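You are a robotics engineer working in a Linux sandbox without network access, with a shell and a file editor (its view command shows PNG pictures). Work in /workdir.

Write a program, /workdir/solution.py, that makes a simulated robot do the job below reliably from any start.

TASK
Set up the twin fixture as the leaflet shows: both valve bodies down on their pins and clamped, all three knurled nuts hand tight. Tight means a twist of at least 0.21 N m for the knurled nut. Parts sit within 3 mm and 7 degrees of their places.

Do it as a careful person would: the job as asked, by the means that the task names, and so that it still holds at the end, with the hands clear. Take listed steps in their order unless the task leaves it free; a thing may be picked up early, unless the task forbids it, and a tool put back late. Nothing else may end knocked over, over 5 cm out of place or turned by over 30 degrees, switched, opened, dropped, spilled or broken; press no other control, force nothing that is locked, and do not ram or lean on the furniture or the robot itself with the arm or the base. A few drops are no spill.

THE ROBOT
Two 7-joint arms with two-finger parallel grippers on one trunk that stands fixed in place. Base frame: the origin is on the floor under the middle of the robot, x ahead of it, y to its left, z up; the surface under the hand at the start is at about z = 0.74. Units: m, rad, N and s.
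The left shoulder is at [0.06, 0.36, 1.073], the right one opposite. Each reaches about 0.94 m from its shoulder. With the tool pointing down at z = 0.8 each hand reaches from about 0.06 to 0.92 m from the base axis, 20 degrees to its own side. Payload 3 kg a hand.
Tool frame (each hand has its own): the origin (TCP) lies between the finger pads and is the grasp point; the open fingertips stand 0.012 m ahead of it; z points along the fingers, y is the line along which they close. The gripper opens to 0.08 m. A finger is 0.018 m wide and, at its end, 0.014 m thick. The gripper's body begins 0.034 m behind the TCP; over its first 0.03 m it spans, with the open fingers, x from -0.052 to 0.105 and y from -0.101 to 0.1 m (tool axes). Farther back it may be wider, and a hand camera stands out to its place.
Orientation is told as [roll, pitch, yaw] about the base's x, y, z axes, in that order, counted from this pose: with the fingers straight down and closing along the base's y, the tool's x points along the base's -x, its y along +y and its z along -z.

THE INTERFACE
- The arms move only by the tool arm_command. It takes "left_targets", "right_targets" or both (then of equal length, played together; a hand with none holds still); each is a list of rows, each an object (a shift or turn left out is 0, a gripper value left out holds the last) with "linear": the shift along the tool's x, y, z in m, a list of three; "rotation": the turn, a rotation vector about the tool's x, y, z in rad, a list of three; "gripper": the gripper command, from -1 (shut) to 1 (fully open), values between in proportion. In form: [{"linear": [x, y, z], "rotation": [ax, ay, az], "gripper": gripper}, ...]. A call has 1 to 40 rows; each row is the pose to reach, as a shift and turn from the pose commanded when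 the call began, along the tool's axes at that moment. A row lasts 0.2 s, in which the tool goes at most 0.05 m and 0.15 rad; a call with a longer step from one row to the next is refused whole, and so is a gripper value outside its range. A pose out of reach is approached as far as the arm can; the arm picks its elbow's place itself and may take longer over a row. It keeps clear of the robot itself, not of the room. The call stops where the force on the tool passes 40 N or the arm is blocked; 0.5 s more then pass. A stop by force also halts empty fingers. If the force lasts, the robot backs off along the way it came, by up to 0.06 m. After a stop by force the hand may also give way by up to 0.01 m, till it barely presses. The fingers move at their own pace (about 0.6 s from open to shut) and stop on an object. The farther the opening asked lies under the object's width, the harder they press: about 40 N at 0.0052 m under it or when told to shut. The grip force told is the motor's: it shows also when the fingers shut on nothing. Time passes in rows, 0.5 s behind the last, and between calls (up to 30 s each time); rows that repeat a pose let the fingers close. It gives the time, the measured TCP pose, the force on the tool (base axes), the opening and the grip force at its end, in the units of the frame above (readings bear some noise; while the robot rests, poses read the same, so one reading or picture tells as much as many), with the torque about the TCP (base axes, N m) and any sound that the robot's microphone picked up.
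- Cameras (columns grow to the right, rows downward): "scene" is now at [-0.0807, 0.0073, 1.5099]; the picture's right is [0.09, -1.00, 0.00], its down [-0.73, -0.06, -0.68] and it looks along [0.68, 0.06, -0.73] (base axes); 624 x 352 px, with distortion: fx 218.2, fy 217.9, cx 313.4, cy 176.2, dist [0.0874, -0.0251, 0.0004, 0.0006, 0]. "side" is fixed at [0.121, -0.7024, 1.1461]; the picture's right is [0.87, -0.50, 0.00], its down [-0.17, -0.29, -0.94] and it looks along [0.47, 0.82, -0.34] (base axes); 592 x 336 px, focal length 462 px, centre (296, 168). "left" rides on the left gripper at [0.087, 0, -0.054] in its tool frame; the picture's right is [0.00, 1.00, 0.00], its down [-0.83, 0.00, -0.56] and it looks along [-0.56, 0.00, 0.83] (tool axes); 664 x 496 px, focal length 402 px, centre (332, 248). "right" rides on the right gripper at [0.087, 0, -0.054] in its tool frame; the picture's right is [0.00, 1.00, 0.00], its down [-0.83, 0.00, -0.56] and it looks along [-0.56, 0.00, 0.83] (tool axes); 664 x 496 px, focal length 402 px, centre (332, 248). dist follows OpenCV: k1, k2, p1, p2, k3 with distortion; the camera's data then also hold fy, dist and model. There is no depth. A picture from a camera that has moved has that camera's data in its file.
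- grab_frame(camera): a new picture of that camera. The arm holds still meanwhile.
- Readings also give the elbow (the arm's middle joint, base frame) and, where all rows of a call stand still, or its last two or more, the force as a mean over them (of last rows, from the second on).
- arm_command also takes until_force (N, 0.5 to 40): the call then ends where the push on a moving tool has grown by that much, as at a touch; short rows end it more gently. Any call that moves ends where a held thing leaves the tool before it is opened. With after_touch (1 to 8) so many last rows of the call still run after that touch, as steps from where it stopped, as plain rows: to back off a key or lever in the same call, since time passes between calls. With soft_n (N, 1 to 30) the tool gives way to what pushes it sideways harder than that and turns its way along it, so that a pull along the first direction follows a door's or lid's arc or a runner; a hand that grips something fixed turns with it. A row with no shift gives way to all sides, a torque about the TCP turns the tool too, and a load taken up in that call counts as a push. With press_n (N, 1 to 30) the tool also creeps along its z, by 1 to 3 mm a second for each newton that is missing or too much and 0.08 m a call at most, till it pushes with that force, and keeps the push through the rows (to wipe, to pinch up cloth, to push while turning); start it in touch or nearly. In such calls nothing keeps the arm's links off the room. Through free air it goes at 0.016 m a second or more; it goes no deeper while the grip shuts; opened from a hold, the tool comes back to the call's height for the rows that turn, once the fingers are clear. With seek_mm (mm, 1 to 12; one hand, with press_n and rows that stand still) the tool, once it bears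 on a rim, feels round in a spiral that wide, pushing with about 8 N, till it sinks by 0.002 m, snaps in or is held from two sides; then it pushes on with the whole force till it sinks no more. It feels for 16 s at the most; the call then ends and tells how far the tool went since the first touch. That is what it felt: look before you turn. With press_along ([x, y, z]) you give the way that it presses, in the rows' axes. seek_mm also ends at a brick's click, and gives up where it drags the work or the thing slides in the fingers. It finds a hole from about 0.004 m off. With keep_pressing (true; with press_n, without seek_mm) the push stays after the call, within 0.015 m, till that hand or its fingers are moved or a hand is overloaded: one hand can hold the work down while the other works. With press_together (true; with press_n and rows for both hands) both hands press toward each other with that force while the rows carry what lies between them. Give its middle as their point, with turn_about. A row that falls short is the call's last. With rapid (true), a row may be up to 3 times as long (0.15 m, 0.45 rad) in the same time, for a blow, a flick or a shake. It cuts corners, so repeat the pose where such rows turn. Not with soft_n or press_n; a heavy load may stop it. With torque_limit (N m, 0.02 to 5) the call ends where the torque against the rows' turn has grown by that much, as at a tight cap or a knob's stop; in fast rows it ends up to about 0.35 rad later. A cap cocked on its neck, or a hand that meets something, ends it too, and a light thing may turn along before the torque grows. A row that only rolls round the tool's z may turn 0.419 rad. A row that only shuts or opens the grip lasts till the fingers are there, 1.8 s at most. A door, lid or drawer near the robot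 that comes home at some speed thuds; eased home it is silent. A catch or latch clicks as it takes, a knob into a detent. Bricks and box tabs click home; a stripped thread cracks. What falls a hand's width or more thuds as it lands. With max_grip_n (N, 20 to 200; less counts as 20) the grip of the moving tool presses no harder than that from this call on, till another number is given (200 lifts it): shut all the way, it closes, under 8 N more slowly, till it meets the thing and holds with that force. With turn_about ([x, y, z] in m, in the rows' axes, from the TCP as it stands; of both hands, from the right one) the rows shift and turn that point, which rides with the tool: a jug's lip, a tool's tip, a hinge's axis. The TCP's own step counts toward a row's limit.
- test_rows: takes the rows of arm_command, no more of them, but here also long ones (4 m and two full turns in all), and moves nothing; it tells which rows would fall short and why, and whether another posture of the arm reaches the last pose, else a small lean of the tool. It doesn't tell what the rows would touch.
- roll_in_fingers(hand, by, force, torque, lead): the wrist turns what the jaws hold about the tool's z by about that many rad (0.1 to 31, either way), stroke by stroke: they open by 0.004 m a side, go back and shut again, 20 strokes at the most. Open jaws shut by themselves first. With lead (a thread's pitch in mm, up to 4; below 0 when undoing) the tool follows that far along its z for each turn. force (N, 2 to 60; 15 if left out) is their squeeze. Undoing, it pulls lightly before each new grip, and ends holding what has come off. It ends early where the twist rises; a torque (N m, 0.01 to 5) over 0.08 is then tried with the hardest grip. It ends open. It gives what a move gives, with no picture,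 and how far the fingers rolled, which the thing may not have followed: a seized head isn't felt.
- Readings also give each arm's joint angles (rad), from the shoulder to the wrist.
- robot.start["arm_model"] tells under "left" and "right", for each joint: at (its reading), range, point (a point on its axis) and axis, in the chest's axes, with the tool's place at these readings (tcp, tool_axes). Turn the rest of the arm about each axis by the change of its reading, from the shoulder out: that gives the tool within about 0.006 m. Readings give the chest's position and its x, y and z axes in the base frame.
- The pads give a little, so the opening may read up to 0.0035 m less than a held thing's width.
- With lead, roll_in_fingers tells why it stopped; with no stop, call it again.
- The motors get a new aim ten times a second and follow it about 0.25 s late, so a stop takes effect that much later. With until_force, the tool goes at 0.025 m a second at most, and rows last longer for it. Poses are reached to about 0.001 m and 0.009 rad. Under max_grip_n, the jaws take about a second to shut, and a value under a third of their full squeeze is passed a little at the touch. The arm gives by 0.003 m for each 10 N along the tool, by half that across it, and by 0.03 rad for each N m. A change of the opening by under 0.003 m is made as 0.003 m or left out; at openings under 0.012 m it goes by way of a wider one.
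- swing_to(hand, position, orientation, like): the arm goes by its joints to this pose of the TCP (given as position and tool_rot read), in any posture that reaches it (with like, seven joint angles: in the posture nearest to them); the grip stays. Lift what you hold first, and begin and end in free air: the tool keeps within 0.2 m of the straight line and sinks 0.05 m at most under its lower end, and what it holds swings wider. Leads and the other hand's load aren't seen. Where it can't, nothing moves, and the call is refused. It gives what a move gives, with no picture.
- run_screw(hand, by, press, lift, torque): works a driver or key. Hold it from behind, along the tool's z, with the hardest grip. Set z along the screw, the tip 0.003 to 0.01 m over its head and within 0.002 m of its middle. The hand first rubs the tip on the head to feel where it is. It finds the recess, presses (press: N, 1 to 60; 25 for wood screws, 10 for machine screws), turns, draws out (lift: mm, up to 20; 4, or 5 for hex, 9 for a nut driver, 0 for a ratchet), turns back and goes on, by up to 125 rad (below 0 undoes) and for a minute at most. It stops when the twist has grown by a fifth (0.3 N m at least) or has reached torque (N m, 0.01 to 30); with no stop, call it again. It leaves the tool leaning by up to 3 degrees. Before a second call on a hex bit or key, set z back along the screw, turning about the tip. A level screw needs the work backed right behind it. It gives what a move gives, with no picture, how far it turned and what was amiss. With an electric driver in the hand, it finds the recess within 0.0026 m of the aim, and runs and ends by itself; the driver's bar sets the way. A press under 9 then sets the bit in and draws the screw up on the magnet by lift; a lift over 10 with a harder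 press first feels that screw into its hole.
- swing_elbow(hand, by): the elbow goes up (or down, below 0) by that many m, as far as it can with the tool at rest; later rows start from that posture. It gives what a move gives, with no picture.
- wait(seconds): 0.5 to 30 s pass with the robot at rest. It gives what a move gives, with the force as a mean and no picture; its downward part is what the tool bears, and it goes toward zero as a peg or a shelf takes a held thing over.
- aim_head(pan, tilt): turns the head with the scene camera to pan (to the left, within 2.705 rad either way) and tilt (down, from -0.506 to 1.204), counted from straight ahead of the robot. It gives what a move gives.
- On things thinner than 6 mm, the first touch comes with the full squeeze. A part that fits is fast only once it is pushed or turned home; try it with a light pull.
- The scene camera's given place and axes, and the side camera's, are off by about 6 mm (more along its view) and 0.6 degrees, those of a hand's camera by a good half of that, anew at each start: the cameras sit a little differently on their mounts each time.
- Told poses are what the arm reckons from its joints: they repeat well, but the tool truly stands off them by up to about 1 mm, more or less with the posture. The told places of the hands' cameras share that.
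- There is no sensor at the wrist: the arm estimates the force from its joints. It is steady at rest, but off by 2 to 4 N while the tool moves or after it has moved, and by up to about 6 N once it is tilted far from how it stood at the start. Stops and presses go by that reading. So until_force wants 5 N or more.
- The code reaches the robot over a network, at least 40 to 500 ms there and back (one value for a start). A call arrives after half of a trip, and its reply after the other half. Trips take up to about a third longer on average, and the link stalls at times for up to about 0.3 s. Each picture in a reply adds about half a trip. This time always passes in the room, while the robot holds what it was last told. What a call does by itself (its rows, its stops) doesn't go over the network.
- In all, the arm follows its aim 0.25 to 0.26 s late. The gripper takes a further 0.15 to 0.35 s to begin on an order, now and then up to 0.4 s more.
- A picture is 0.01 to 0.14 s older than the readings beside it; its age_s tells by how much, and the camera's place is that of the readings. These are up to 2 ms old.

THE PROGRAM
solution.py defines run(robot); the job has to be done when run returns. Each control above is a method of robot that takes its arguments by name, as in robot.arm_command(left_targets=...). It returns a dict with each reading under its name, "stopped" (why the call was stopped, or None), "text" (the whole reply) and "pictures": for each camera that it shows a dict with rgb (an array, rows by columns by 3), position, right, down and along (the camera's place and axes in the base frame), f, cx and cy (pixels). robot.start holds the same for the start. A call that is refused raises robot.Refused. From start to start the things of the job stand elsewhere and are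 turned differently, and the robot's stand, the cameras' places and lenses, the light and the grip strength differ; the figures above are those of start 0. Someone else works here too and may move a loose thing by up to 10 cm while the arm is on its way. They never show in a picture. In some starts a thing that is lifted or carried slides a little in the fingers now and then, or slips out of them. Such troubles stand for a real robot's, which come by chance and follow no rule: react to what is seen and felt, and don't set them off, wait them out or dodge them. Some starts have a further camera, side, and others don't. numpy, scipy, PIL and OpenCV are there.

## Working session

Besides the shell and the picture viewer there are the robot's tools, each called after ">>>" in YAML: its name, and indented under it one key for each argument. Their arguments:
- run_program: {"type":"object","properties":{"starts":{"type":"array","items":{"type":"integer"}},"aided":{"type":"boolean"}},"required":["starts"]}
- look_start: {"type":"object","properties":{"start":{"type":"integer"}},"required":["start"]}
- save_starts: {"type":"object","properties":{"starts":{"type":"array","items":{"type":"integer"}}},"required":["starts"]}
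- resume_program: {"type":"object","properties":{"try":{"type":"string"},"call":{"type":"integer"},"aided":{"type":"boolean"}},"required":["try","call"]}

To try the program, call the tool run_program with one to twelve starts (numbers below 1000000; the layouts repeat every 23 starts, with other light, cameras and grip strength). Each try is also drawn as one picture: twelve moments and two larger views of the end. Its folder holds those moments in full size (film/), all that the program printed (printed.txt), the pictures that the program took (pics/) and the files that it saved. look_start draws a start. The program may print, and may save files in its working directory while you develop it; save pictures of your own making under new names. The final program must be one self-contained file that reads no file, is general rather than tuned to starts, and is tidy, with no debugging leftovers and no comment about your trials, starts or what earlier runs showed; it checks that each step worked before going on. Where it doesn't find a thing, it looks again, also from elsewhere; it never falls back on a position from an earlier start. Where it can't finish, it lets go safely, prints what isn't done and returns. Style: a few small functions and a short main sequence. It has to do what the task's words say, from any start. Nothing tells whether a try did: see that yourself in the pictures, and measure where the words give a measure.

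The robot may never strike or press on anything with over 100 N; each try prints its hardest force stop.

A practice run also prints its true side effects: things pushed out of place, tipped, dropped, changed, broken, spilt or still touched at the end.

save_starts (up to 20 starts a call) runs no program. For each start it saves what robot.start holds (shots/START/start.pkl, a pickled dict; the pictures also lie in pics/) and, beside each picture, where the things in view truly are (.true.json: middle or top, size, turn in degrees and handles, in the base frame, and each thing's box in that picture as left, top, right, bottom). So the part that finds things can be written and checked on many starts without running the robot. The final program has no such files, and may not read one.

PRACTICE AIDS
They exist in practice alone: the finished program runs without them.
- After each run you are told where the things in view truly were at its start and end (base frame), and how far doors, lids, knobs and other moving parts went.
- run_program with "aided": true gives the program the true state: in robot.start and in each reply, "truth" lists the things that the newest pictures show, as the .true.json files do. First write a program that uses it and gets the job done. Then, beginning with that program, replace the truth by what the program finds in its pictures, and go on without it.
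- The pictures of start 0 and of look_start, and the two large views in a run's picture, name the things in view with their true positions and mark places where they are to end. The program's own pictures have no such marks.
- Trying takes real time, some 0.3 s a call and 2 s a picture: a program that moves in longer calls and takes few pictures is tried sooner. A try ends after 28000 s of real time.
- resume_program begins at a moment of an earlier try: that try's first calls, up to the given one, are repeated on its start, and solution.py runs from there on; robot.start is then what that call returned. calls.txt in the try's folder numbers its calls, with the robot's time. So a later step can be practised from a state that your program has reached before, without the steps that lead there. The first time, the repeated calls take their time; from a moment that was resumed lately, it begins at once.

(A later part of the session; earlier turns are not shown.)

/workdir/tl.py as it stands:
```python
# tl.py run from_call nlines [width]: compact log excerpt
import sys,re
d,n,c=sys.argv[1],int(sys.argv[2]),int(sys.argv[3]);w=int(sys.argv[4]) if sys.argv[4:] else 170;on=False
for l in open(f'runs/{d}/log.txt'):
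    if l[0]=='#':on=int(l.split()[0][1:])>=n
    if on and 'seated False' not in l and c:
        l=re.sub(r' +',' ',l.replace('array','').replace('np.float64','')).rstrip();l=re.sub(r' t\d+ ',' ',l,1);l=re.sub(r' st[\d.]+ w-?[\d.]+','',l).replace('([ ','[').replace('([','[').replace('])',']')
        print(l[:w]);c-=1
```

```bash
cd /workdir && ls && wc -l src/*.py && cat src/a_core.py src/d_arm.py
```

```text
__pycache__
ba0.py
ba1.py
brief.py
brief2.py
build.sh
dev
lib0.py
meas.py
mm.py
mont.py
off.py
pics
runs
shots
slips.py
solution.py
src
start0
survey_collect.py
t1.py
t10.py
t11.py
t12.py
t13.py
t14.py
t15.py
t16.py
t17.py
t18.py
t19.py
t2.py
t20.py
t21.py
t22.py
t23.py
t24.py
t25.py
t26.py
t27.py
t28.py
t29.py
t3.py
t30.py
t31.py
t32.py
t33.py
t34.py
t35.py
t36.py
t37.py
t38.py
t39.py
t4.py
t40.py
t41.py
t42.py
t43.py
t44.py
t45.py
t46.py
t47.py
t48.py
t49.py
t5.py
t50.py
t51.py
t52.py
t53.py
t54.py
t55.py
t56.py
t57.py
t58.py
t59.py
t6.py
t60.py
t61.py
t62.py
t63.py
t64.py
t65.py
t66.py
t67.py
t68.py
t69.py
t7.py
t70.py
t71.py
t72.py
t73.py
t74.py
t75.py
t76.py
t8.py
t9.py
tab.py
tl.py
tmp
  244 src/a_core.py
  339 src/b_vision.py
  168 src/c_bench.py
  194 src/d_arm.py
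  173 src/e_plan.py
  332 src/f_job.py
 1450 total
"""Sets up the twin fixture in the leaflet's order: pins, valve bodies, heel posts, clamps, washers, nuts.

Parts are found by fitting their outlines in the hand cameras, which are first calibrated on the fixture's
holes. Poses are 4 x 4 matrices in the base frame; a part's own origin is the middle of its foot.
"""
from collections import namedtuple
from dataclasses import dataclass
from functools import cache, cached_property
from itertools import combinations, cycle, permutations, product

import cv2
import numpy as np
from scipy.ndimage import map_coordinates
from scipy.optimize import least_squares
from scipy.spatial.transform import Rotation

MM = 0.001
QUARTER = np.pi / 2
inv, norm = np.linalg.inv, np.linalg.norm


class Failed(Exception):
    """A step did not work out."""


# ---------------------------------------------------------------- poses

def shift(x=0.0, y=0.0, z=0.0):
    pose = np.eye(4)
    pose[:3, 3] = x, y, z
    return pose


def turn(x=0.0, y=0.0, z=0.0):
    pose = np.eye(4)
    pose[:3, :3] = cv2.Rodrigues(np.array([x, y, z], float))[0]
    return pose


def twist(six):
    return shift(*six[:3]) @ turn(*six[3:6])


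def apply(pose, points):
    return points @ pose[:3, :3].T + pose[:3, 3]


def rotvec(pose):
    return Rotation.from_matrix(pose[:3, :3]).as_rotvec()


def about(point, motion):
    return shift(*point) @ motion @ shift(*-np.asarray(point))


def raised(pose, height):
    return shift(z=height) @ pose


def heading(vector):
    return np.arctan2(vector[..., 1], vector[..., 0])


def apart(pose, other):
    """How far two poses are apart; a turn counts by what it does about 0.1 m from its axis."""
    return norm((pose - other) * [0.07, 0.07, 0.07, 1], axis=(-2, -1))


def wrap(angle):
    return (angle + np.pi) % (2 * np.pi) - np.pi


def spins(count):
    return np.array([turn(z=2 * np.pi * i / count) for i in range(count)])


SAME, DOWN = np.eye(4), turn(y=np.pi)


def tool_pose(point, yaw, pitch=0.0):
    """The tool at a point; a positive pitch raises its camera."""
    return shift(*point) @ turn(z=yaw) @ turn(y=pitch) @ DOWN


# ---------------------------------------------------------------- the things (sizes in mm)

def ring(diameter, z, x=0, y=0):
    angles = np.linspace(0, 2 * np.pi, 32, endpoint=False)
    return MM * np.c_[x + diameter / 2 * np.cos(angles), y + diameter / 2 * np.sin(angles), np.full(32, z)]


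def lathe(*profile, y=0):
    return np.vstack([ring(*step, y=y) for step in profile])


def prism(width, *profile):
    return MM * np.array([[x, y, z] for x, z in profile for y in (-width / 2, width / 2)])


def block(length, width, low, high):
    return prism(width, *product((-length / 2, length / 2), (low, high)))


def lattice(*axes):
    return MM * np.array(list(product(*axes)))


def bores(low, high, *holes):
    return [(ring(d, z, x, y), way) for d, x, y in holes for z, way in ((high, 1), (low, -1))]


FLIPPED, ON_END, ON_SIDE = turn(x=np.pi), turn(y=-QUARTER), turn(x=QUARTER)


@dataclass(eq=False)
class Kind:
    name: str
    solids: list                # convex pieces
    marks: list = ()            # flat outlines, each with the way it faces (+1 up, -1 down)
    grips: list = ()            # best first: the axis to close along, the width, the spot's x, z and depth in the jaws
    entry: float = 0            # how far above its seat it first meets the fixture
    colour: str = ''
    hue: float = 0              # how far its edges show in hue rather than in brightness
    shiny: bool = False         # its sides mirror the bench, so only its marks show
    tumbles: tuple = ()         # the other ways it can lie than upright
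    symmetry: int = 0           # like turns about its axis; 0 if round
    reversible: bool = False    # both ends are alike

    def __post_init__(self):
        self.points = np.vstack(self.solids)
        self.cloud = lattice(*np.linspace(self.points.min(0), self.points.max(0), 6).T / MM)
        self.height = self.points[:, 2].max()
        self.middle = np.array([0, 0, self.height / 2])
        self.ways_up = [SAME] + [about(self.middle, FLIPPED) for rest in self.tumbles if rest is FLIPPED]


X, Y, Z = turn(z=QUARTER), SAME, turn(x=QUARTER)
PIN = Kind('locating pin',
           [lathe((5.6, 0), (7.9, 2.3), (7.9, 12)), lathe((17, 12), (17.9, 12.5), (17.9, 21.5), (17, 22)),
            lathe((7.9, 22), (7.9, 31.7), (5.6, 34))],
           grips=[(Y, 7.9, 0, 30, 7), (Y, 7.9, 0, 32, 7), (Y, 17.9, 0, 21, 8.5), (Y, 7.9, 0, 32, 9), (Z, 34, 4, 17, 6)],
           entry=12, colour='yellow', hue=0.75, tumbles=(ON_END,), reversible=True)
POST = Kind('heel post',
            [lathe((6.4, 0), (7.8, 1), (7.8, 12)), lathe((15.7, 12), (15.7, 41.8)), lathe((6, 42), (6, 47), (4, 49))],
            grips=[(Y, 15.7, 0, 32, 7), (Y, 15.7, 0, 32, 10), (Y, 15.7, 0, 31, 11.5), (Y, 15.7, 0, 20, 7),
                   (Z, 49, 4, 24.5, 6)],
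            entry=12, colour='red', tumbles=(ON_END,))
BODY = Kind('valve body', [block(70, 50, 0, 20)],
            [(block(69.8, 49.8, 19.9, 19.9), 1)] + bores(0, 20, (8.6, -22, 0), (8.6, 22, 0), (12, 0, -12), (12, 0, 12)),
            grips=[(Y, 50, 0, 11, 7), (X, 70, 0, 11, 7), (Y, 50, 15, 11, 7)], entry=12, shiny=True, symmetry=2)
STRAP = Kind('strap clamp', [prism(25.6, (-35, 0), (-35, 12), (19, 12), (35, 5.2), (35, 0))],
             bores(0, 12, (9.4, 7, 0), (7, -23, 0)),
             grips=[(Y, 25.6, 0, 7, 7), (Y, 25.6, 0, 8, 10), (Y, 25.6, -24, 8, 8), (Y, 25.6, 20, 8, 8),
                    (X, 70, 0, 4, 9.5), (X, 70, 0, 4, 13), (Z, 12, -8, 6, 5)],
             entry=26, colour='blue', hue=0.5, tumbles=(FLIPPED, ON_SIDE, inv(ON_SIDE)), symmetry=1)
BRIDGE = Kind('bridge clamp', [block(47.7, 25.7, 5.2, 17), block(28.5, 25.7, 0, 5.2)],
              [(block(28.5, 25.7, 0, 0), -1)] + bores(0, 17, (9.4, 0, 0)),
              grips=[(Y, 25.7, 0, 11, 7.5), (Y, 25.7, 0, 11, 11), (Y, 25.7, 14, 11, 8), (X, 47.7, 0, 11, 7.5),
                     (Z, 17, 0, 8.5, 5)],
              entry=31, colour='yellow', hue=0.5, tumbles=(FLIPPED, ON_SIDE, ON_END), symmetry=2)
WASHER = Kind('washer', [lathe((22.8, 0.4), (22.8, 4.6))], bores(0.6, 4.4, (9, 0, 0)),
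              grips=[(Y, 22.8, 0, 2.5, 8), (Y, 22.8, 0, 2.5, 10.3), (Y, 22.8, 4, 2.5, 10.3)], entry=9, reversible=True)
NUT = Kind('knurled nut', [lathe((18, 0), (18, 8)), lathe((29.6, 8.5), (29.6, 18.5))],
           [(ring(28.4, 19), 1), (ring(17.6, 0.2), -1)] + bores(1, 17.8, (7.8, 0, 0)),
           grips=[(Y, 29.6, 0, 13.5, 4.5), (Y, 29.6, 0, 13.5, 8), (Y, 29.6, 0, 13.5, 11), (Z, 18.5, 0, 9.2, 7),
                  (Y, 29.6, 0, 10.5, 11)],
           entry=2, colour='dark', tumbles=(FLIPPED, ON_END))
KINDS = (PIN, BODY, POST, BRIDGE, STRAP, WASHER, NUT)

# The fixture's origin is the middle of its top; its y runs along the studs.
HOLES = [(8.3, 0, y) for y in (-134, -72, -28, 28, 72, 134)]
SCREWS = [(12.8, x, y) for x in (-40, 40) for y in (-148, 148)]
STUDS = (-104, 0, 104)
PLATE = Kind('fixture', [block(112, 324, -20, 0)] + [lathe((9, 0), (9, 56), y=y) for y in STUDS],
             [(ring(d, 0, x, y), 1) for d, x, y in HOLES + SCREWS], shiny=True)

# The edges where the open fingers' black pads meet their white backs, in the tool's frame.
PAD_EDGES = lattice([9.2], [49.2], (-4, 8)), lattice((-5, 7), [48], [-6])
TIPS = Kind('fingertips', [block(18, 108, -6, 12)],
            [(edge * [1, side, 1], -1) for edge in PAD_EDGES for side in (-1, 1)], shiny=True)

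# The leaflet's steps: each part with its seat on the fixture (y, z and turn).
STEPS = ([(PIN, y, -12, 0) for y in (-72, -28, 28, 72)] + [(BODY, y, 10, QUARTER) for y in (-50.6, 50.6)]
         + [(POST, y, -12, 0) for y in (-134, 134)]
         + [(BRIDGE, 0, 25, QUARTER), (STRAP, -111, 30, QUARTER), (STRAP, 111, 30, -QUARTER)]
         + [(WASHER, y, 42, 0) for y in STUDS] + [(NUT, y, 47, 0) for y in STUDS])

# A washer is let go on its stud and a nut is set on the stud's tip, so far above their seats.
LET_GO = {WASHER: 5 * MM, NUT: 7.8 * MM}

# The leaflet leans back from the front edge of its foot; a board has pegs for washers, a rack holes for pins.
LEAFLET = [apply(shift(x * MM), block(10, 432, 0, min(8 + 1.75 * x, 265))) for x in range(2, 200, 10)]
PEGS = (-60, 0, 60)
BOARD = [block(62, 196, 0, 12)] + [lathe((20, 0), (20, 20.5), y=y) for y in PEGS]
RACK = Kind('rack', [block(100, 180, 0, 18)], [(block(100, 180, 18, 18), 1)], shiny=True)


@dataclass(eq=False)
class Part:
    kind: Kind
    pose: np.ndarray
    score: float = 1.0

    @property
    def middle(self):
        return apply(self.pose, self.kind.middle)

    @property
    def solids(self):
        return [apply(self.pose, solid) for solid in self.kind.solids]

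    @property
    def foot(self):
        return np.r_[self.middle[:2], apply(self.pose, self.kind.points)[:, 2].min()]

    def in_sight(self, view):
        return view.sees(apply(self.pose, self.kind.points))

    def distance(self, other):
        return norm(self.middle - other.middle)

    def encloses(self, point):
        local = apply(inv(self.pose), point)
        return ((self.kind.points.min(0) < local) & (local < self.kind.points.max(0))).all()

    def lean(self, other):
        """The angle between the two poses, as far as it shows."""
        axes = (self.pose[:3, :3] * other.pose[:3, :3]).sum(0)
        upward = abs(axes[2]) if self.kind.reversible else axes[2]
        forward = (1, axes[0], abs(axes[0]))[self.kind.symmetry]
        return np.arccos(np.clip(min(upward, forward), -1, 1))

    def matches(self, other, distance=4 * MM, angle=0.3):
        return self.kind is other.kind and self.distance(other) < distance and self.lean(other) < angle


def solids_of(parts):
    return [solid for part in parts for solid in part.solids]


def resting(kind, attitude, point):
    """The pose of a part that lies on a level top with its middle over the point."""
    pose = attitude @ shift(*-kind.middle)
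    return shift(point[0], point[1], point[2] - apply(pose, kind.points)[:, 2].min()) @ pose


# ---------------------------------------------------------------- the arms

OPEN = 80 * MM
FINGER = np.vstack([lattice((-9, 0, 9), ys, [z]) for ys, z in (((0, 7, 14), 12), ([17], -6), ([20], -18), ([27], -34))])
HAND = np.vstack([lattice(np.linspace(-16, 16, 4), np.linspace(-102, 102, 15), [-34]),
                  lattice((-27, 27), np.linspace(-102, 102, 15), (-45, -70, -95)),
                  lattice((-52, -40), (-30, -15, 0, 15, 30), (-41, -61, -81)),
                  lattice((45, 65, 85), (-45, -30, -15, 0, 15, 30, 45), [-44]),
                  lattice([95], (-45, -30, -15, 0, 15, 30, 45), [-49]),
                  lattice([106], (-45, -30, -15, 0, 15, 30, 45), (-66, -85)),
                  ring(176, -110)[::2], ring(176, -135)[::2]])
UPPER_ARM, FOREARM, WRIST, WRIST_OFFSET, WRIST_RADIUS = 0.327, 0.393, 0.207, 0.088, 0.075
ASIDES = (SAME, shift(-0.16), shift(-0.08), shift(-0.02, 0.07), shift(-0.02, -0.07))      # of a way's corners
READINGS = ('position', 'tool_rot', 'width', 'wrist_torque')


def yaw_of(poses):
    return heading(poses[..., 1]) - QUARTER


def gaps(poses, points, heights):
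    """For each pose, the least height of its points above the map."""
    world = points @ poses[..., :3, :3].swapaxes(-1, -2) + poses[..., None, :3, 3]
    return (world[..., 2] - heights[cells(world)]).min(-1)


class Hand:
    """An arm with its gripper and camera."""

    def __init__(self, robot, name):
        self.robot, self.name, self.side = robot, name, 1 if name == 'left' else -1
        self.shoulder = robot.start['chest position'] + np.array([0.06, 0.36 * self.side, 0])
        self.home = tool_pose((0.35, 0.58 * self.side, 1.08), 0)
        self.calibration, self.shunned = Calibration(SAME, SAME), []
        self.note(robot.start)
        slide = (inv(self.pose @ CAMERA) @ camera_pose(robot.start['pictures'][name]))[2, 3]
        self.told_camera = CAMERA @ shift(z=slide if abs(slide) > MM else 0)        # less is the readings' noise

    def note(self, reply):
        """Takes in a reply's readings; gives the reason if the call was stopped."""
        position, angles, self.width, self.torque = (reply[f'{self.name}_{key}'] for key in READINGS)
        attitude = turn(*Rotation.from_euler('xyz', angles).as_rotvec())
        self.pose = self.reading = self.calibration.base @ shift(*position) @ attitude @ DOWN
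        return reply['stopped']

    def look(self):
        picture = self.robot.grab_frame(camera=self.name)['pictures'][self.name]
        view = View(picture, camera_pose(picture) @ inv(self.told_camera), self.width, self.calibration)
        self.pose = view.tool
        return view

    def calibrate(self, mount, base, views, fixture):
        self.calibration, self.pose = Calibration(mount, base), base @ inv(self.calibration.base) @ self.pose
        for view in views:
            view.correct(self.calibration)
        self.calibration.bench_colour = bench_colour(views, fixture)

    def holds(self, width):
        return -3.5 * MM < self.width - width < 1.5 * MM

    # What the arm can do

    def bearing(self, poses):
        """The yaw at which the wrist's roll is in the middle of its range."""
        return heading(poses[..., :3, 3] - self.shoulder) - self.side * np.pi / 4

    def wrist(self, poses):
        """The places of the last joint and of the forearm's end."""
        along = poses[..., :3, 2]
        joint = poses[..., :3, 3] - WRIST * along
        across = np.cross(along, np.cross(self.shoulder - joint, along))
        return joint, joint + WRIST_OFFSET * across / norm(across, axis=-1, keepdims=True)

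    def stretch(self, poses):
        return norm(self.wrist(poses)[1] - self.shoulder, axis=-1)

    def strain(self, poses):
        """How awkward the poses are for this arm; infinite where it can't take them."""
        stretch, lean = self.stretch(poses), np.arccos(np.clip(-poses[..., 2, 2], -1, 1))
        roll = abs(wrap(yaw_of(poses) - self.bearing(poses)))
        able = (stretch > 0.22) & (stretch < 0.715) & (lean < 1.15) & (roll < 2.6)
        able &= (abs(poses[..., 2, 1]) < 0.45) & (self.side * poses[..., 1, 3] > -0.28)
        for pose in self.shunned:
            able &= apart(poses, pose) > 0.025
        cost = 3 * lean * (1 + lean) + ((roll + 0.5 * lean) / 2.2) ** 4 + 2500 * np.maximum(stretch - 0.68, 0) ** 2
        return np.where(able, cost + 6 * self.bent_back(poses), np.inf)

    def bent_back(self, poses):
        """Whether the wrist has to bend outward from the forearm to about its limit."""
        line = self.wrist(poses)[1] - self.shoulder
        length = norm(line, axis=-1)
        forearm = np.arccos(np.minimum((FOREARM ** 2 + length ** 2 - UPPER_ARM ** 2) / (2 * FOREARM * length), 1))
        return np.arccos((line * poses[..., :3, 2]).sum(-1) / length) < forearm - 0.33

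    def room(self, poses, openings, finger_map, maps):
        """How far the fingers, and the rest of the hand, are above what lies under them."""
        finger = FINGER + np.multiply.outer(openings, [0, 0.5, 0])[..., None, :]
        wrist = np.stack(self.wrist(poses), -2)
        wrist = (wrist[..., 2] - WRIST_RADIUS - maps.wide[cells(wrist)]).min(-1)
        return (gaps(poses, np.concatenate([finger, finger * [1, -1, 1]], -2), finger_map),
                np.minimum(gaps(poses, HAND, maps.roomy), wrist))

    def reaches(self, *corners):
        rows = self.rows(self.sweep([self.pose, *corners], 0.2, 0.6))
        return 'fall short' not in self.robot.test_rows(**rows)['text']

    # Moves

    def sweep(self, corners, step, angle=0.13):
        """The poses along straight lines between the corners, with the wrist's roll kept in its range."""
        def state(pose):
            yaw = self.bearing(pose) + wrap(yaw_of(pose) - self.bearing(pose))
            return np.r_[pose[:3, 3], yaw, rotvec(turn(z=-yaw) @ pose @ DOWN)]

        poses = []
        for start, end in zip(map(state, corners), map(state, corners[1:])):
            way = end - start
            count = int(max(norm(way[:3]) / step, (abs(way[3]) + norm(way[4:])) / angle)) + 1
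            states = np.linspace(start, end, count + 1)[1:]
            poses += [shift(*s[:3]) @ turn(z=s[3]) @ turn(*s[4:]) @ DOWN for s in states]
        return poses

    def rows(self, poses, opening=None):
        grip = {} if opening is None else {'gripper': float(np.clip(2 * opening / OPEN - 1, -1, 1))}
        rows, turned = [], np.zeros(3)
        for step in inv(self.pose) @ np.array(poses):
            short = rotvec(step)
            turned = min(short, short * (1 - 2 * np.pi / max(norm(short), 1e-9)), key=lambda way: norm(way - turned))
            rows.append({'linear': step[:3, 3].tolist(), 'rotation': turned.tolist(), **grip})
        return {f'{self.name}_targets': rows}

    def play(self, poses, opening=None, **options):
        """Plays a row for each pose; gives the reason if the arm was stopped."""
        for first in range(0, len(poses), 40):
            some = poses[first:first + 40]
            stopped = self.note(self.robot.arm_command(**self.rows(some, opening), **options))
            if stopped or apart(self.reading, some[-1]) > 10 * MM:
                return stopped or 'the arm fell short'
            if apart(self.reading, some[-1]) < 2.5 * MM:
                self.pose = some[-1]
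        return None

    def move(self, *corners, opening=None, step=0.045):
        """Goes through free air."""
        stopped = self.play(self.sweep([self.pose, *corners], step), opening)
        if stopped:
            raise Failed(stopped)

    def feel(self, *corners, step=2 * MM, force=8):
        """Goes slowly; tells whether it stopped at a touch."""
        return bool(self.play(self.sweep([self.pose, *corners], step), until_force=force))

    def grip(self, opening):
        self.play([self.pose], opening, max_grip_n=40)

    def unwind(self):
        """Swings the parked arm into the posture that is most like its first, away from its joints' ends."""
        first, home = list(self.robot.start[f'{self.name}_joint angles']), self.home[:3, 3].tolist()
        return not self.note(self.robot.swing_to(hand=self.name, position=home, orientation=[0, 0, 0], like=first))

    def route(self, corners, maps, load, opening):
        """The cost and the poses of a way that climbs over things in ramps; a load is kept low and over bare bench."""
        poses = np.array([corners[0], *self.sweep(corners, 14 * MM, 0.064)])
        gap, under = np.min(self.room(poses, opening, maps.roomy, maps), 0), cells(poses[:, :3, 3])
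        if load is None:
            lift, toll = np.maximum(20 * MM - gap, 0), 0
        else:
            lift = 12 * MM - np.minimum(gap, gaps(poses, load, maps.roomy))
            floor = maps.roomy.min()
            toll = 2 * (maps.roomy[under] - floor) + 0.03 * maps.brink[under] + 0.5 * (poses[:, 2, 3] + lift - floor)
        way = np.r_[0, np.cumsum(norm(np.diff(poses[:, :2, 3], axis=0), axis=1))]
        poses[:, 2, 3] = (poses[:, 2, 3] + lift - np.maximum(abs(way - way[:, None]) - 15 * MM, 0)).max(1)
        return (0.02 + toll + (self.stretch(poses) > 0.715)) @ np.gradient(way) + 0.1 * poses[:, 2, 3].max(), poses

    def travel(self, end, maps, load=None, opening=None):
        """Goes up, over and down to a pose, round things where that pays; a load is carried gently."""
        asides = ASIDES[:2] if load is None else ASIDES
        ways = ([self.pose, first @ self.pose, last @ end, end] for first, last in product(asides, asides))
        routes = (self.route(corners, maps, load, max(self.width, opening or 0)) for corners in ways)
        poses = min(routes, key=lambda route: route[0])[1]
        if load is None:
            self.move(*poses[::2], poses[-1], end, opening=opening)
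        else:
            self.move(*poses, end, step=21 * MM)

    def lookout(self, point, distance, pitch, yaw):
        """The pose from which the camera looks at a point, or as near to that as the arm reaches."""
        pose = tool_pose(point, yaw * self.side, pitch) @ shift(*-apply(CAMERA, np.array([0, 0, distance])))
        inward = (self.shoulder - point) * [1, 1, 0]
        while self.stretch(pose) > 0.69:
            pose = shift(*5 * MM * inward / norm(inward)) @ pose
        return pose
```

```bash
cd /workdir && cat src/e_plan.py
```

```text
# ---------------------------------------------------------------- planning

JAW = np.float32([[-10.2, -34], [10.2, -34], [10.2, 13.2], [-10.2, 13.2]])      # mm: a finger, with a margin
PAD = np.float32([[-8, -5], [8, -5], [8, 10], [-8, 10]])                        # mm: the part of it that bears
EASY = 4                    # the cost of a move that needs no second thought
PLAY = 12 * MM              # how much wider than a part the fingers open round it


@dataclass(eq=False)
class Move:
    """A part's way from one place to another in one grip."""
    cost: float
    hand: Hand
    part: Part
    goal: Part
    held: np.ndarray        # the part's pose in the tool's frame
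    width: float
    take: np.ndarray        # the tool's poses at both ends
    give: np.ndarray
    rough: bool = False     # the part may turn as the fingers shut


def overlaps(points, patch):
    """Whether the points' hull meets a patch, as seen along the line on which the fingers close."""
    return cv2.intersectConvexConvex(hull(points[:, ::2] / MM), patch)[0] > 0


@cache
def holds(kind):
    """The ways to hold a part: the tool's poses on it, the widths between the pads, and costs."""
    found, turns = [], spins(2 if kind.symmetry else 1)
    for (rank, (axis, width, x, z, depth)), turned, pitch in product(enumerate(kind.grips), turns, range(-180, 180, 5)):
        tool = shift(x * MM, 0, z * MM) @ axis @ turned @ turn(y=np.radians(pitch)) @ DOWN @ shift(z=-depth * MM)
        solids = [apply(inv(tool), solid) for solid in kind.solids]
        points = np.vstack(solids)
        wider = [solid for solid in solids if abs(solid[:, 1]).max() > (width / 2 + 0.3) * MM]
        bears = all(overlaps(points[side * points[:, 1] > (width / 2 - 0.6) * MM], PAD) for side in (-1, 1))
        if bears and points[:, 2].min() > -30 * MM and not any(overlaps(solid, JAW) for solid in wider):
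            found.append((tool, width * MM, 0.4 * rank))
    return [np.array(column) for column in zip(*found)]


@cache
def variants(kind, fineness=24):
    """The turns that leave a part as it is."""
    turns = spins(kind.symmetry or fineness)
    return np.vstack([turns, turns @ about(kind.middle, turn(y=np.pi))]) if kind.reversible else turns


def crowding(hand, poses, widths, maps):
    """How near the hand comes to other things at these grips; infinite where it meets them."""
    openings = np.minimum(widths + PLAY, OPEN)
    (fingers, rest), (roomy, _) = (hand.room(poses, openings, heights, maps) for heights in (maps.tight, maps.roomy))
    cost = 3 * np.exp(-rest.clip(0) / (8 * MM)) + np.exp(-fingers.clip(0) / MM) + 0.7 * (roomy < 0)
    return np.where((fingers > 0.4 * MM) & (rest > 2 * MM), cost, np.inf)


def blinded(poses, part, maps):
    """Whether something stands between the camera and the part's foot as the hand nears these grips."""
    eyes = lattice([87], (-18, 18), [-74]) @ poses[:, :3, :3].swapaxes(1, 2) + poses[:, None, :3, 3]
    line = np.linspace(part.foot, eyes, 21)[4:]
    return (line[..., 2] < maps.tight[cells(line)]).any((0, 2))


def grips(hand, part, maps):
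    """For each way to hold a part where it is, the best pose of the tool and its cost."""
    tools, widths, costs = holds(part.kind)
    poses = part.pose @ variants(part.kind) @ tools[:, None]
    cost = hand.strain(poses) + costs[:, None]
    able = np.isfinite(cost)
    cost[able] += crowding(hand, poses[able], widths[able.nonzero()[0]], maps) + 1.2 * blinded(poses[able], part, maps)
    best = np.arange(len(tools)), cost.argmin(1)
    return poses[best], cost[best]


def stopovers(bench, maps, part, seat):
    """Free spots on the bench and on the fixture's rim where a part can be set down on its way."""
    def free(points, margin):
        level = (abs(maps.tight - points[0, 2]) < 2 * MM) & bench.area
        return points[cv2.distanceTransform(level.astype(np.uint8), cv2.DIST_L2, 3)[cells(points)] * CELL > margin]

    size = norm(part.kind.points[:, :2], axis=1).max()
    spots = free(apply(bench.fixture, lattice(range(-200, 121, 40), range(-480, 481, 40), [-20])), size + 35 * MM)
    spots = spots[np.argsort(norm(spots - seat.middle, axis=1) + 0.5 * norm(spots - part.middle, axis=1))][:32:2]
    rim = np.vstack([lattice((-44, 44), (-120, -50, 50, 120), [0]), lattice((-20, 20), (-150, 150), [0])])
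    return [*spots, *free(apply(bench.fixture, rim), min(size, 10 * MM))]


def link(hands, start, goal, options, level):
    """The best move between two places; level asks for a grip along the part's axis."""
    tools, widths, _ = holds(start.kind)
    moves = []
    for hand in hands:
        (takes, first), (gives, second) = options(hand, start), options(hand, goal)
        cost = np.where(level & (tools[:, 2, 2] > -0.999), np.inf, first + second)
        best = cost.argmin()
        moves.append(Move(cost[best], hand, start, goal, inv(tools[best]), widths[best], takes[best], gives[best]))
    return min(moves, key=lambda move: move.cost)


def plan(bench, hands, part, seat, detour):
    """The best move of a part to its seat or, as a detour, to a stopover that rights it or brings it within reach."""
    kind, maps = part.kind, bench.heights(without=part)
    options = cache(lambda hand, place: grips(hand, place, maps))
    if not detour:
        return link(hands, part, seat, options, kind is NUT)

    def by_way_of(stop):
        move = link(hands, part, stop, options, False)
        move.cost += np.inf if gaps(stop.pose, kind.cloud, maps.roomy) < -MM else 50 * (stop.middle[2] - bench.z)
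        choice = sum(np.isfinite(options(hand, stop)[1]).mean() for hand in hands)
        onward = link(hands, stop, seat, options, kind is NUT)
        move.cost += 1 + min(onward.cost, 100 - 50 * choice + 50 * stop.distance(seat))
        return move

    spots = stopovers(bench, maps, part, seat)
    for rest in sorted((SAME, *kind.tumbles), key=lambda rest: -round(rest[2, 2])):
        turns = spins(1 if kind.symmetry == 0 and abs(rest[2, 2]) > 0.9 else 8)
        stops = [Part(kind, resting(kind, spin @ rest, spot)) for spot in spots for spin in turns]
        move = min(map(by_way_of, stops), key=lambda move: move.cost)
        if np.isfinite(move.cost):
            break
    return move


def pull_clear(bench, hand, part):
    """The best move that pinches a hemmed-in part any way that fits and takes it to open bench."""
    maps, points = bench.heights(without=part), np.vstack(part.solids)
    low = part.foot + [0, 0, max(MM, np.ptp(points[:, 2]) - 37 * MM)]
    reach = max(6 * MM, 0.35 * np.ptp(part.kind.points[:, 0]))
    offs, pitches = np.array(list(product(np.linspace(-reach, reach, 9), np.linspace(-0.6, 0.6, 9)))).T
    tips = [shift(off - 9 * MM * np.sin(pitch), 0, 9 * MM * abs(np.sin(pitch))) @ turn(y=pitch) @ DOWN
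            for off, pitch in zip(offs, pitches)]
    takes = np.array([shift(*low) @ spin @ tip for spin, tip in product(spins(36), tips)]) @ shift(z=-12 * MM)
    widths = 2 * abs((points - low) @ takes[:, :3, 1].T).max(0)
    cost = 40 + hand.strain(takes) + 3 * blinded(takes, part, maps) + 250 * np.tile(abs(offs), 36) + 60 * widths
    cost += sum(crowding(hand, takes, share * widths, maps) for share in (0, 0.5, 1))
    cost[widths >= OPEN - 6 * MM] = np.inf
    moves = []
    for spot in stopovers(bench, maps, part, part)[:16]:
        way = shift(*spot - part.foot)
        goal, gives = Part(part.kind, way @ part.pose), way @ takes
        total = cost + hand.strain(gives) + crowding(hand, gives, widths, maps) + 20 * norm(spot - part.foot)
        best = total.argmin()
        held = inv(takes[best]) @ part.pose
        moves.append(Move(total[best], hand, part, goal, held, widths[best], takes[best], gives[best], rough=True))
    return min(moves, key=lambda move: move.cost)


def cheapest(moves):
    return min((move for move in moves if move and np.isfinite(move.cost)), key=lambda move: move.cost, default=None)


def rough_move(bench, hands, parts):
    return cheapest(pull_clear(bench, hand, part) for hand, part in product(hands, parts))


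def next_move(bench, hands, parts, seat):
    """The first easy move among these parts, else the best one, else one that clears a neighbour away."""
    moves = []
    for detour, part in product((False, True), parts):
        moves.append(plan(bench, hands, part, seat, detour))
        if moves[-1].cost < EASY + 3 * detour:
            return cheapest(moves)
    hemmed_in = [part for part in parts if bench.heights(without=part).wide[cells(part.foot)] > part.foot[2] + 5 * MM]
    moves.append(rough_move(bench, hands, hemmed_in))
    neighbours = [(other.distance(part), other) for part, other in product(parts, bench.loose) if other is not part]
    for distance, other in sorted(neighbours, key=lambda entry: entry[0]):
        if distance < 0.1 and not cheapest(moves):
            moves.append(plan(bench, hands, other, other, True))
    return cheapest(moves)
```

```bash
cd /workdir && cat src/f_job.py
```

```text
# ---------------------------------------------------------------- handling a part

HOVER = 60 * MM
PITCH = 1.25                                # mm, of the studs' thread
SNUG, TIGHT, AMPLE = 0.22, 0.25, 0.46       # N m: to run a nut down to, to accept with a margin, to stop at
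PECKS = [SAME] * 2 + [shift(radius * np.sin(angle), radius * np.cos(angle)) @ turn(z=0.017 * np.sin(2 * angle))
                      for radius, angle in product((0.8 * MM, 1.7 * MM), np.radians((180, 0, 120, 300, 240, 60)))]


def locate(bench, hand, part, half_hidden):
    """Looks at a part from close by and gives it as it truly lies; one that is half hidden needn't show."""
    view = hand.look()
    offsets = lattice(range(-6, 7, 3), range(-6, 7, 3), [0])
    seeds = [Part(part.kind, shift(*offset) @ part.pose @ way) for offset, way in product(offsets, part.kind.ways_up)]
    for found in vote([view], [bench.sightings(view, seeds)]):
        if any(found.matches(seed, 6 * MM) for seed in seeds):
            bench.forget(part)
            bench.add(found)
            if found.lean(part) > QUARTER:
                raise Failed('it lies the other way up')
            return found
    if not half_hidden:
        raise Failed('it is not where it was seen')
    return part


def in_hand(view, kind, held):
    """Where a part sits in the fingers, in which it may have slid, and whether it shows there at all."""
    pads = shift(*(view.tool @ shift(z=4 * MM))[:3, 3]) @ turn(z=yaw_of(view.tool))
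    expected = Part(kind, view.tool @ held)
    part = Part(kind, *fit([view], kind, expected.pose, (MM, 0.4 * MM, 0.3 * MM, 0.01, 0.02, 0.01), pads))
    if part.score < 0.55 or not part.matches(expected, 1.2 * MM, 0.04):
        slides = [pads @ shift(z=up * MM) @ turn(y=tilt) @ inv(pads)
                  for up, tilt in product((2, 0, -3, -6), (-0.15, 0, 0.15))]
        slack = (0.5 * MM, 0.4 * MM, 3 * MM, 0.01, 0.1, 0.01)
        fits = [Part(kind, *fit([view], kind, slide @ expected.pose, slack, pads)) for slide in slides]
        part = max([part] + [slid for slid in fits if slid.score > 0.55],
                   key=lambda other: other.score - 20 * other.distance(expected))
    return inv(view.tool) @ part.pose if part.score > 0.4 else held, part.score > 0.3


def seated(view, seat):
    """Whether a picture shows a part in this seat."""
    slack = (2 * MM, 2 * MM, 0.4 * MM, 0.01, 0.01, 0.03)
    part = Part(seat.kind, *fit([view], seat.kind, seat.pose, slack, reaches=(6, 3, 2)))
    return view.sees(seat.middle) and part.score > 0.45 and part.matches(seat, 2.5 * MM, 0.1)


def pick(bench, move):
    """Takes a part; gives the tool's pose where it did."""
    hand = move.hand
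    hand.travel(raised(move.take, HOVER), bench.heights(), opening=move.width + 30 * MM)
    part = locate(bench, hand, move.part, move.part.score > 0.4 and (move.rough or bench.on_fixture(move.part)))
    take = min(part.pose @ variants(part.kind, 180) @ inv(move.held), key=lambda pose: apart(pose, move.take))
    if apart(take, move.take) > 3 * MM:
        if np.isinf(crowding(hand, raised(take, 2.5 * MM), move.width, bench.heights(without=part))):
            raise Failed('something is in the way')
    hand.move(raised(take, 40 * MM), opening=move.width + PLAY)
    if hand.feel(take, step=5 * MM) and not move.rough:
        raise Failed('the fingers met something')
    hand.grip(0)
    if move.rough and hand.width > 4 * MM:
        move.width = hand.width
    if not hand.holds(move.width):
        raise Failed('the grip missed')
    bench.forget(part)
    return take


def put(bench, move, give, entry):
    """Brings the held part down where the tool's pose says, feeling round for its seat if need be."""
    hand, kind, held, goal = move.hand, move.part.kind, move.held, give @ move.held
    hand.travel(raised(give, entry + 12 * MM), bench.heights(), apply(held, kind.cloud))
    for count, peck in enumerate(PECKS if entry else PECKS[:1]):
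        held, shows = (held, True) if move.rough else in_hand(hand.look(), kind, held)
        if entry and not shows and (count or kind is NUT):
            raise Failed('it has slid too far in the fingers')
        give = about(goal[:3, 3], peck) @ goal @ inv(held)
        hand.feel(raised(give, hand.pose[2, 3] - give[2, 3]), raised(give, -3 * MM))
        if not hand.holds(move.width):
            raise Failed('it slipped out of the fingers')
        if hand.reading[2, 3] < give[2, 3] + 2.5 * MM:
            return
        hand.move(raised(hand.pose, 5 * MM))
    raise Failed('it would not go down')


def let_go(hand):
    hand.grip(hand.width + PLAY)
    hand.move(raised(hand.pose, HOVER), step=20 * MM)


def run_down(hand):
    """Spins the nut between the fingers till it bears."""
    for _ in range(4):
        if hand.note(hand.robot.roll_in_fingers(hand=hand.name, by=31, torque=SNUG, lead=PITCH)):
            return


def twist_after(hand, roll):
    """Rolls the wrist a little and gives the twist that it then feels."""
    hand.move(hand.pose @ turn(z=roll))
    return hand.torque[2]


def flick(hand, width):
    """Gives the nut a brisk stroke, in which a weak grip bites harder on the knurl than in a slow one."""
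    hand.move(hand.pose @ turn(z=-1.2))
    hand.grip(0)
    hand.play([hand.pose @ turn(z=roll) for roll in (0.4, 0.8, 1.2)])
    hand.grip(width + PLAY)


def nip_up(hand, width):
    """Turns the nut with the whole grip, stroke by stroke; gives the most twist that it bore over five steps."""
    most = 0.0
    for back in (-0.05, -0.1, -0.1):
        idle = np.mean([twist_after(hand, back) for _ in range(8)])
        hand.grip(0)
        felt = [0.0] * 4
        while most < AMPLE and len(felt) < 24 and hand.holds(width):
            felt.append(twist_after(hand, 0.04) - idle)
            most = max(most, np.mean(felt[-5:]))
        hand.grip(width + PLAY)
        if most >= AMPLE:
            return most
    for _ in range(5):
        flick(hand, width)
    return most


def carry(bench, move, final):
    """Takes a part to its goal; if that fails it is laid back where it was."""
    hand, kind = move.hand, move.part.kind
    take = pick(bench, move)
    try:
        put(bench, move, move.give, final * kind.entry * MM)
    except Failed:
        if hand.holds(move.width):
            hand.shunned.append(move.give)
            put(bench, move, take, 0)
        raise
    if not final:
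        bench.add(move.goal)
    elif kind is NUT:
        run_down(hand)
    let_go(hand)


# ---------------------------------------------------------------- the job

TOUR = ((0.47, 0.5, 0.3), (0.7, 0.48, 0.2), (0.7, 0.17, 0.2), (0.47, 0.15, 0.3))     # x, y to the arm's side, pitch
CLOSE_UPS = ((-0.35, 0), (0.05, 0.8), (0.3, -0.3), (0.05, -1.5))                      # pitch, yaw
PLATE_TOP = 0.76


class Job:
    def __init__(self, robot):
        self.hands, self.errors = [Hand(robot, 'left'), Hand(robot, 'right')], (Failed, ValueError, robot.Refused)
        self.hand, self.bench = self.hands[0], None     # the hand at work; the map of the bench
        self.placed, self.mishaps = [], []              # the parts that are seated; those that a move failed on
        self.asides = cycle((0, 0.03, 0.06))            # each new look over the bench is from a little elsewhere

    def persist(self, tries, step, *arguments):
        """Repeats a step till it tells that it worked."""
        for _ in range(tries):
            try:
                if step(*arguments):
                    return True
            except self.errors as why:
                print(f'{step.__name__}: {why}')
        return False

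    def go(self, hand, pose):
        """Takes an empty hand to a pose, or as far above it as clears the bench."""
        if self.bench is None:
            hand.move(pose, opening=OPEN)
        else:
            maps = self.bench.heights()
            gap = min(hand.room(pose, OPEN, maps.roomy, maps))
            hand.travel(raised(pose, max(20 * MM - gap, 0)), maps, opening=OPEN)

    def park(self, hand):
        if apart(hand.pose, hand.home) > 0.01:
            self.go(hand, hand.home)
        return True

    def use(self, hand):
        """Gets the other arm out of this one's way."""
        self.hand = hand
        self.park(self.hands[hand is self.hands[0]])

    def visit(self, hand, poses):
        """Takes a picture from each pose."""
        self.use(hand)
        views = []
        for pose in poses:
            self.go(hand, pose)
            views.append(hand.look())
        return views

    def tour(self, aside):
        """Each hand's pictures of its half of the bench."""
        def poses(side):
            return [tool_pose((x - aside, (y - aside) * side, 1.1), 0, pitch) for x, y, pitch in TOUR]

        return {hand: self.visit(hand, poses(hand.side)) for hand in self.hands}

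    def survey(self):
        """Finds the fixture, calibrates both cameras on it and maps the bench."""
        aside = next(self.asides)
        views = self.tour(aside)
        plates = [find_plate(view, PLATE_TOP) for view in sum(views.values(), [])]
        plate, holes = max(plates, key=lambda entry: entry[1])
        if holes < 5:
            raise Failed('the fixture is not in sight')
        found = {}
        for hand in reversed(self.hands):
            point = plate[:3, 3] + [0, 0.03 * hand.side, 0]
            views[hand] += self.visit(hand, [hand.lookout(point, 0.265 + aside, *angles) for angles in CLOSE_UPS])
            found[hand] = solve_mount(views[hand], plate)
        fixture = found[self.hands[0]][1]
        for hand, (mount, plate) in found.items():
            hand.calibrate(mount, fixture @ inv(plate), views[hand], fixture)
        self.bench = Bench(fixture, sum(views.values(), []), self.placed)
        return True

    def search(self, seat, kind, points):
        """Looks for a missing part round these points, then all over the bench; tells whether the seat is filled."""
        for point in points:
            if self.bench.lacks(kind):
                hand = min(self.hands, key=lambda hand: norm(point - hand.shoulder) - 0.15 * (hand is self.hand))
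                aim = np.r_[point[:2], PLATE_TOP]
                views = self.visit(hand, [hand.lookout(aim, 0.26, 0.35, yaw) for yaw in (0.5, -0.5, -1.5)])
                if sum(seated(view, seat) for view in views) > 1:
                    return True
                self.bench.notice_stray(views, kind)
                self.bench.notice(views)
        if self.bench.lacks(kind):
            self.bench = Bench(self.bench.fixture, sum(self.tour(next(self.asides)).values(), []), self.placed)
        return False

    def choose(self, goal):
        """The next move toward a seat that the arm is known to be able to make, if there is one."""
        def troubles(part):
            return sum(part.matches(other, 15 * MM) for other in self.mishaps)

        parts = sorted(self.bench.of(goal.kind), key=lambda part: (troubles(part), part.middle[1]))
        parts = [part for part in parts if self.bench.on_fixture(part) and troubles(part) < 3] or parts
        stubborn = [part for part in parts[:1] if troubles(part) % 3 == 2]
        while move := rough_move(self.bench, self.hands, stubborn) or next_move(self.bench, self.hands, parts, goal):
            hand, over = move.hand, raised(move.take, HOVER)
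            way = [over, move.take, over, raised(move.give, HOVER), move.give]
            self.use(hand)
            if hand.reaches(*way) or self.park(hand) and self.persist(1, hand.unwind) and hand.reaches(*way):
                break
            hand.shunned.append(move.give if hand.reaches(*way[:2]) else move.take)
        return move

    def recover(self, move, seat):
        """Sets down what the hand still holds and finds out where the part is."""
        hand = move.hand
        self.mishaps.append(move.part)
        hand.shunned.append(move.take)
        self.bench.forget(move.part)
        if hand.holds(move.width):
            hand.feel(raised(hand.pose, -0.2), step=5 * MM)
        let_go(hand)
        return self.search(seat, move.part.kind, [hand.pose[:3, 3], seat.middle])

    def install(self, seat):
        """Makes one move toward a seat; tells whether the seat is filled."""
        goal, parts = Part(seat.kind, raised(seat.pose, LET_GO.get(seat.kind, 0))), self.bench.of(seat.kind)
        move = self.choose(goal)
        if move is None:
            for hand in self.hands:
                hand.shunned.clear()
            self.bench.forget(*parts)
            return self.search(seat, seat.kind, [part.middle for part in parts + [seat]])
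        try:
            carry(self.bench, move, move.goal is goal)
        except self.errors as why:
            print(f'{move.part.kind.name}: {why}')
            return self.recover(move, seat)
        if move.goal is not goal:
            return False
        if seated(move.hand.look(), seat) or self.search(seat, seat.kind, [seat.middle]):
            return True
        return self.bench.lacks(seat.kind)      # it was felt to go home and lies nowhere else

    def tighten(self, seat):
        """Tightens a nut that has been run down; tells whether it is tight."""
        maps = self.bench.heights(without=seat)
        move = link(self.hands, seat, seat, lambda hand, place: grips(hand, place, maps), True)
        if np.isinf(move.cost):
            raise Failed('the nut is out of reach')
        hand = move.hand
        self.use(hand)
        hand.travel(raised(move.take, 30 * MM), self.bench.heights(), opening=move.width + PLAY)
        hand.feel(move.take, step=5 * MM)
        try:
            tight = nip_up(hand, move.width) >= TIGHT
            if not tight:
                run_down(hand)
        finally:
            let_go(hand)
        return tight and seated(hand.look(), seat)

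    def set_up(self):
        """Does the leaflet's steps in their order; tells how that went."""
        if not self.persist(3, self.survey):
            return 'Not done: the fixture and the leaflet were not found.'
        seats = [Part(kind, self.bench.fixture @ shift(0, y * MM, z * MM) @ turn(z=yaw)) for kind, y, z, yaw in STEPS]
        for seat in seats:
            if not self.persist(16, self.install, seat):
                return 'Not done, still to be seated: ' + ', '.join(left.kind.name for left in seats[len(self.placed):])
            self.placed.append(seat)
        for hand in self.hands:
            hand.shunned.clear()
        loose = sum(not self.persist(4, self.tighten, seat) for seat in seats if seat.kind is NUT)
        if loose:
            return f'Not done: {loose} of the nuts did not come tight.'
        return 'Done: all parts are seated and the nuts are tight.'


def run(robot):
    job = Job(robot)
    print(job.set_up())
    for hand in job.hands:
        job.persist(2, job.park, hand)
```

```bash
cd /workdir && python3 tl.py 027_start143 362 18 260 2>/dev/null; echo ------; python3 tl.py 027_start150 588 16 260 2>/dev/null; ls runs/027_start143
```

```text
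#374 STOP [640.3 -53.2 825.2] 0.0295 stopped in row 3 (right hand): the force on the tool passed its limit at 40 N (the readings are from after the stop); the commanded pose is now the measured one
#375 twist 0.44 11 16 17 20 14 15 13 14 |37| 32 33 32 23 19 7 25 35 36 46 57 48 53 56 46 58 55 60 63 60 |0| 13 21 24 15 13 9 13 5 |37| 23 8 22 32 45 47 53 53 49 44 44 42 33 27 29 19 17 18 36 52 |0| 3 5 3 -2 1 5 0 3 |37| 29 26 21 7 1 26 41 42 48 36 30 25 30 26 
#378 seated True [ 0.1 -0.4 -0.3] 0.65
#428 twist 0.47 6 3 9 -11 2 1 -3 0 |37| 45 29 39 35 23 30 26 38 22 20 9 31 34 32 35 42 55 44 32 19 |0| -7 -5 -17 3 0 8 12 7 |37| -19 15 36 53 59 47 40 |0|
#431 seated True [-0.2 -0.1 -0.2] 0.72
#453 twist 0.46 3 2 -10 -12 4 -10 -24 -35 |37| -1 -2 3 7 22 20 29 48 42 42 |0|
#456 seated True [-0. 0.1 -0.3] 0.73
Done: all parts are seated and the nuts are tight.
#457 end
------
#599 STOP [540.5 151.3 825.9] 0.0292 stopped in row 3 (right hand): the force on the tool passed its limit at 40 N (the readings are from after the stop); the commanded pose is now the measured one
#604 twist 0.38 3 5 5 7 3 3 1 3 |29| 15 21 29 26 21 15 15 13 11 16 9 6 5 17 29 35 36 33 39 34 |0| 4 2 -6 -1 5 4 6 -5 |29| -2 3 6 28 42 41 42 31 38 27 34 31 22 14 3 -1 -7 17 36 45 |0| 7 11 18 14 6 6 2 2 |30| 8 8 3 -4 15 21 39 33 29 26 24 22 17 17 13 15 17 14 20
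#607 seated True [ 0. -1. -0.1] 0.58
Done: all parts are seated and the nuts are tight.
#608 end
calls.txt
film
film.png
log.txt
pics
printed.txt
solution.py
state_0035.b64
state_0047.b64
state_0059.b64
state_0071.b64
state_0083.b64
state_0096.b64
state_0112.b64
state_0125.b64
state_0138.b64
state_0153.b64
state_0166.b64
state_0179.b64
state_0191.b64
state_0203.b64
state_0215.b64
state_0230.b64
state_0246.b64
texts.txt
```

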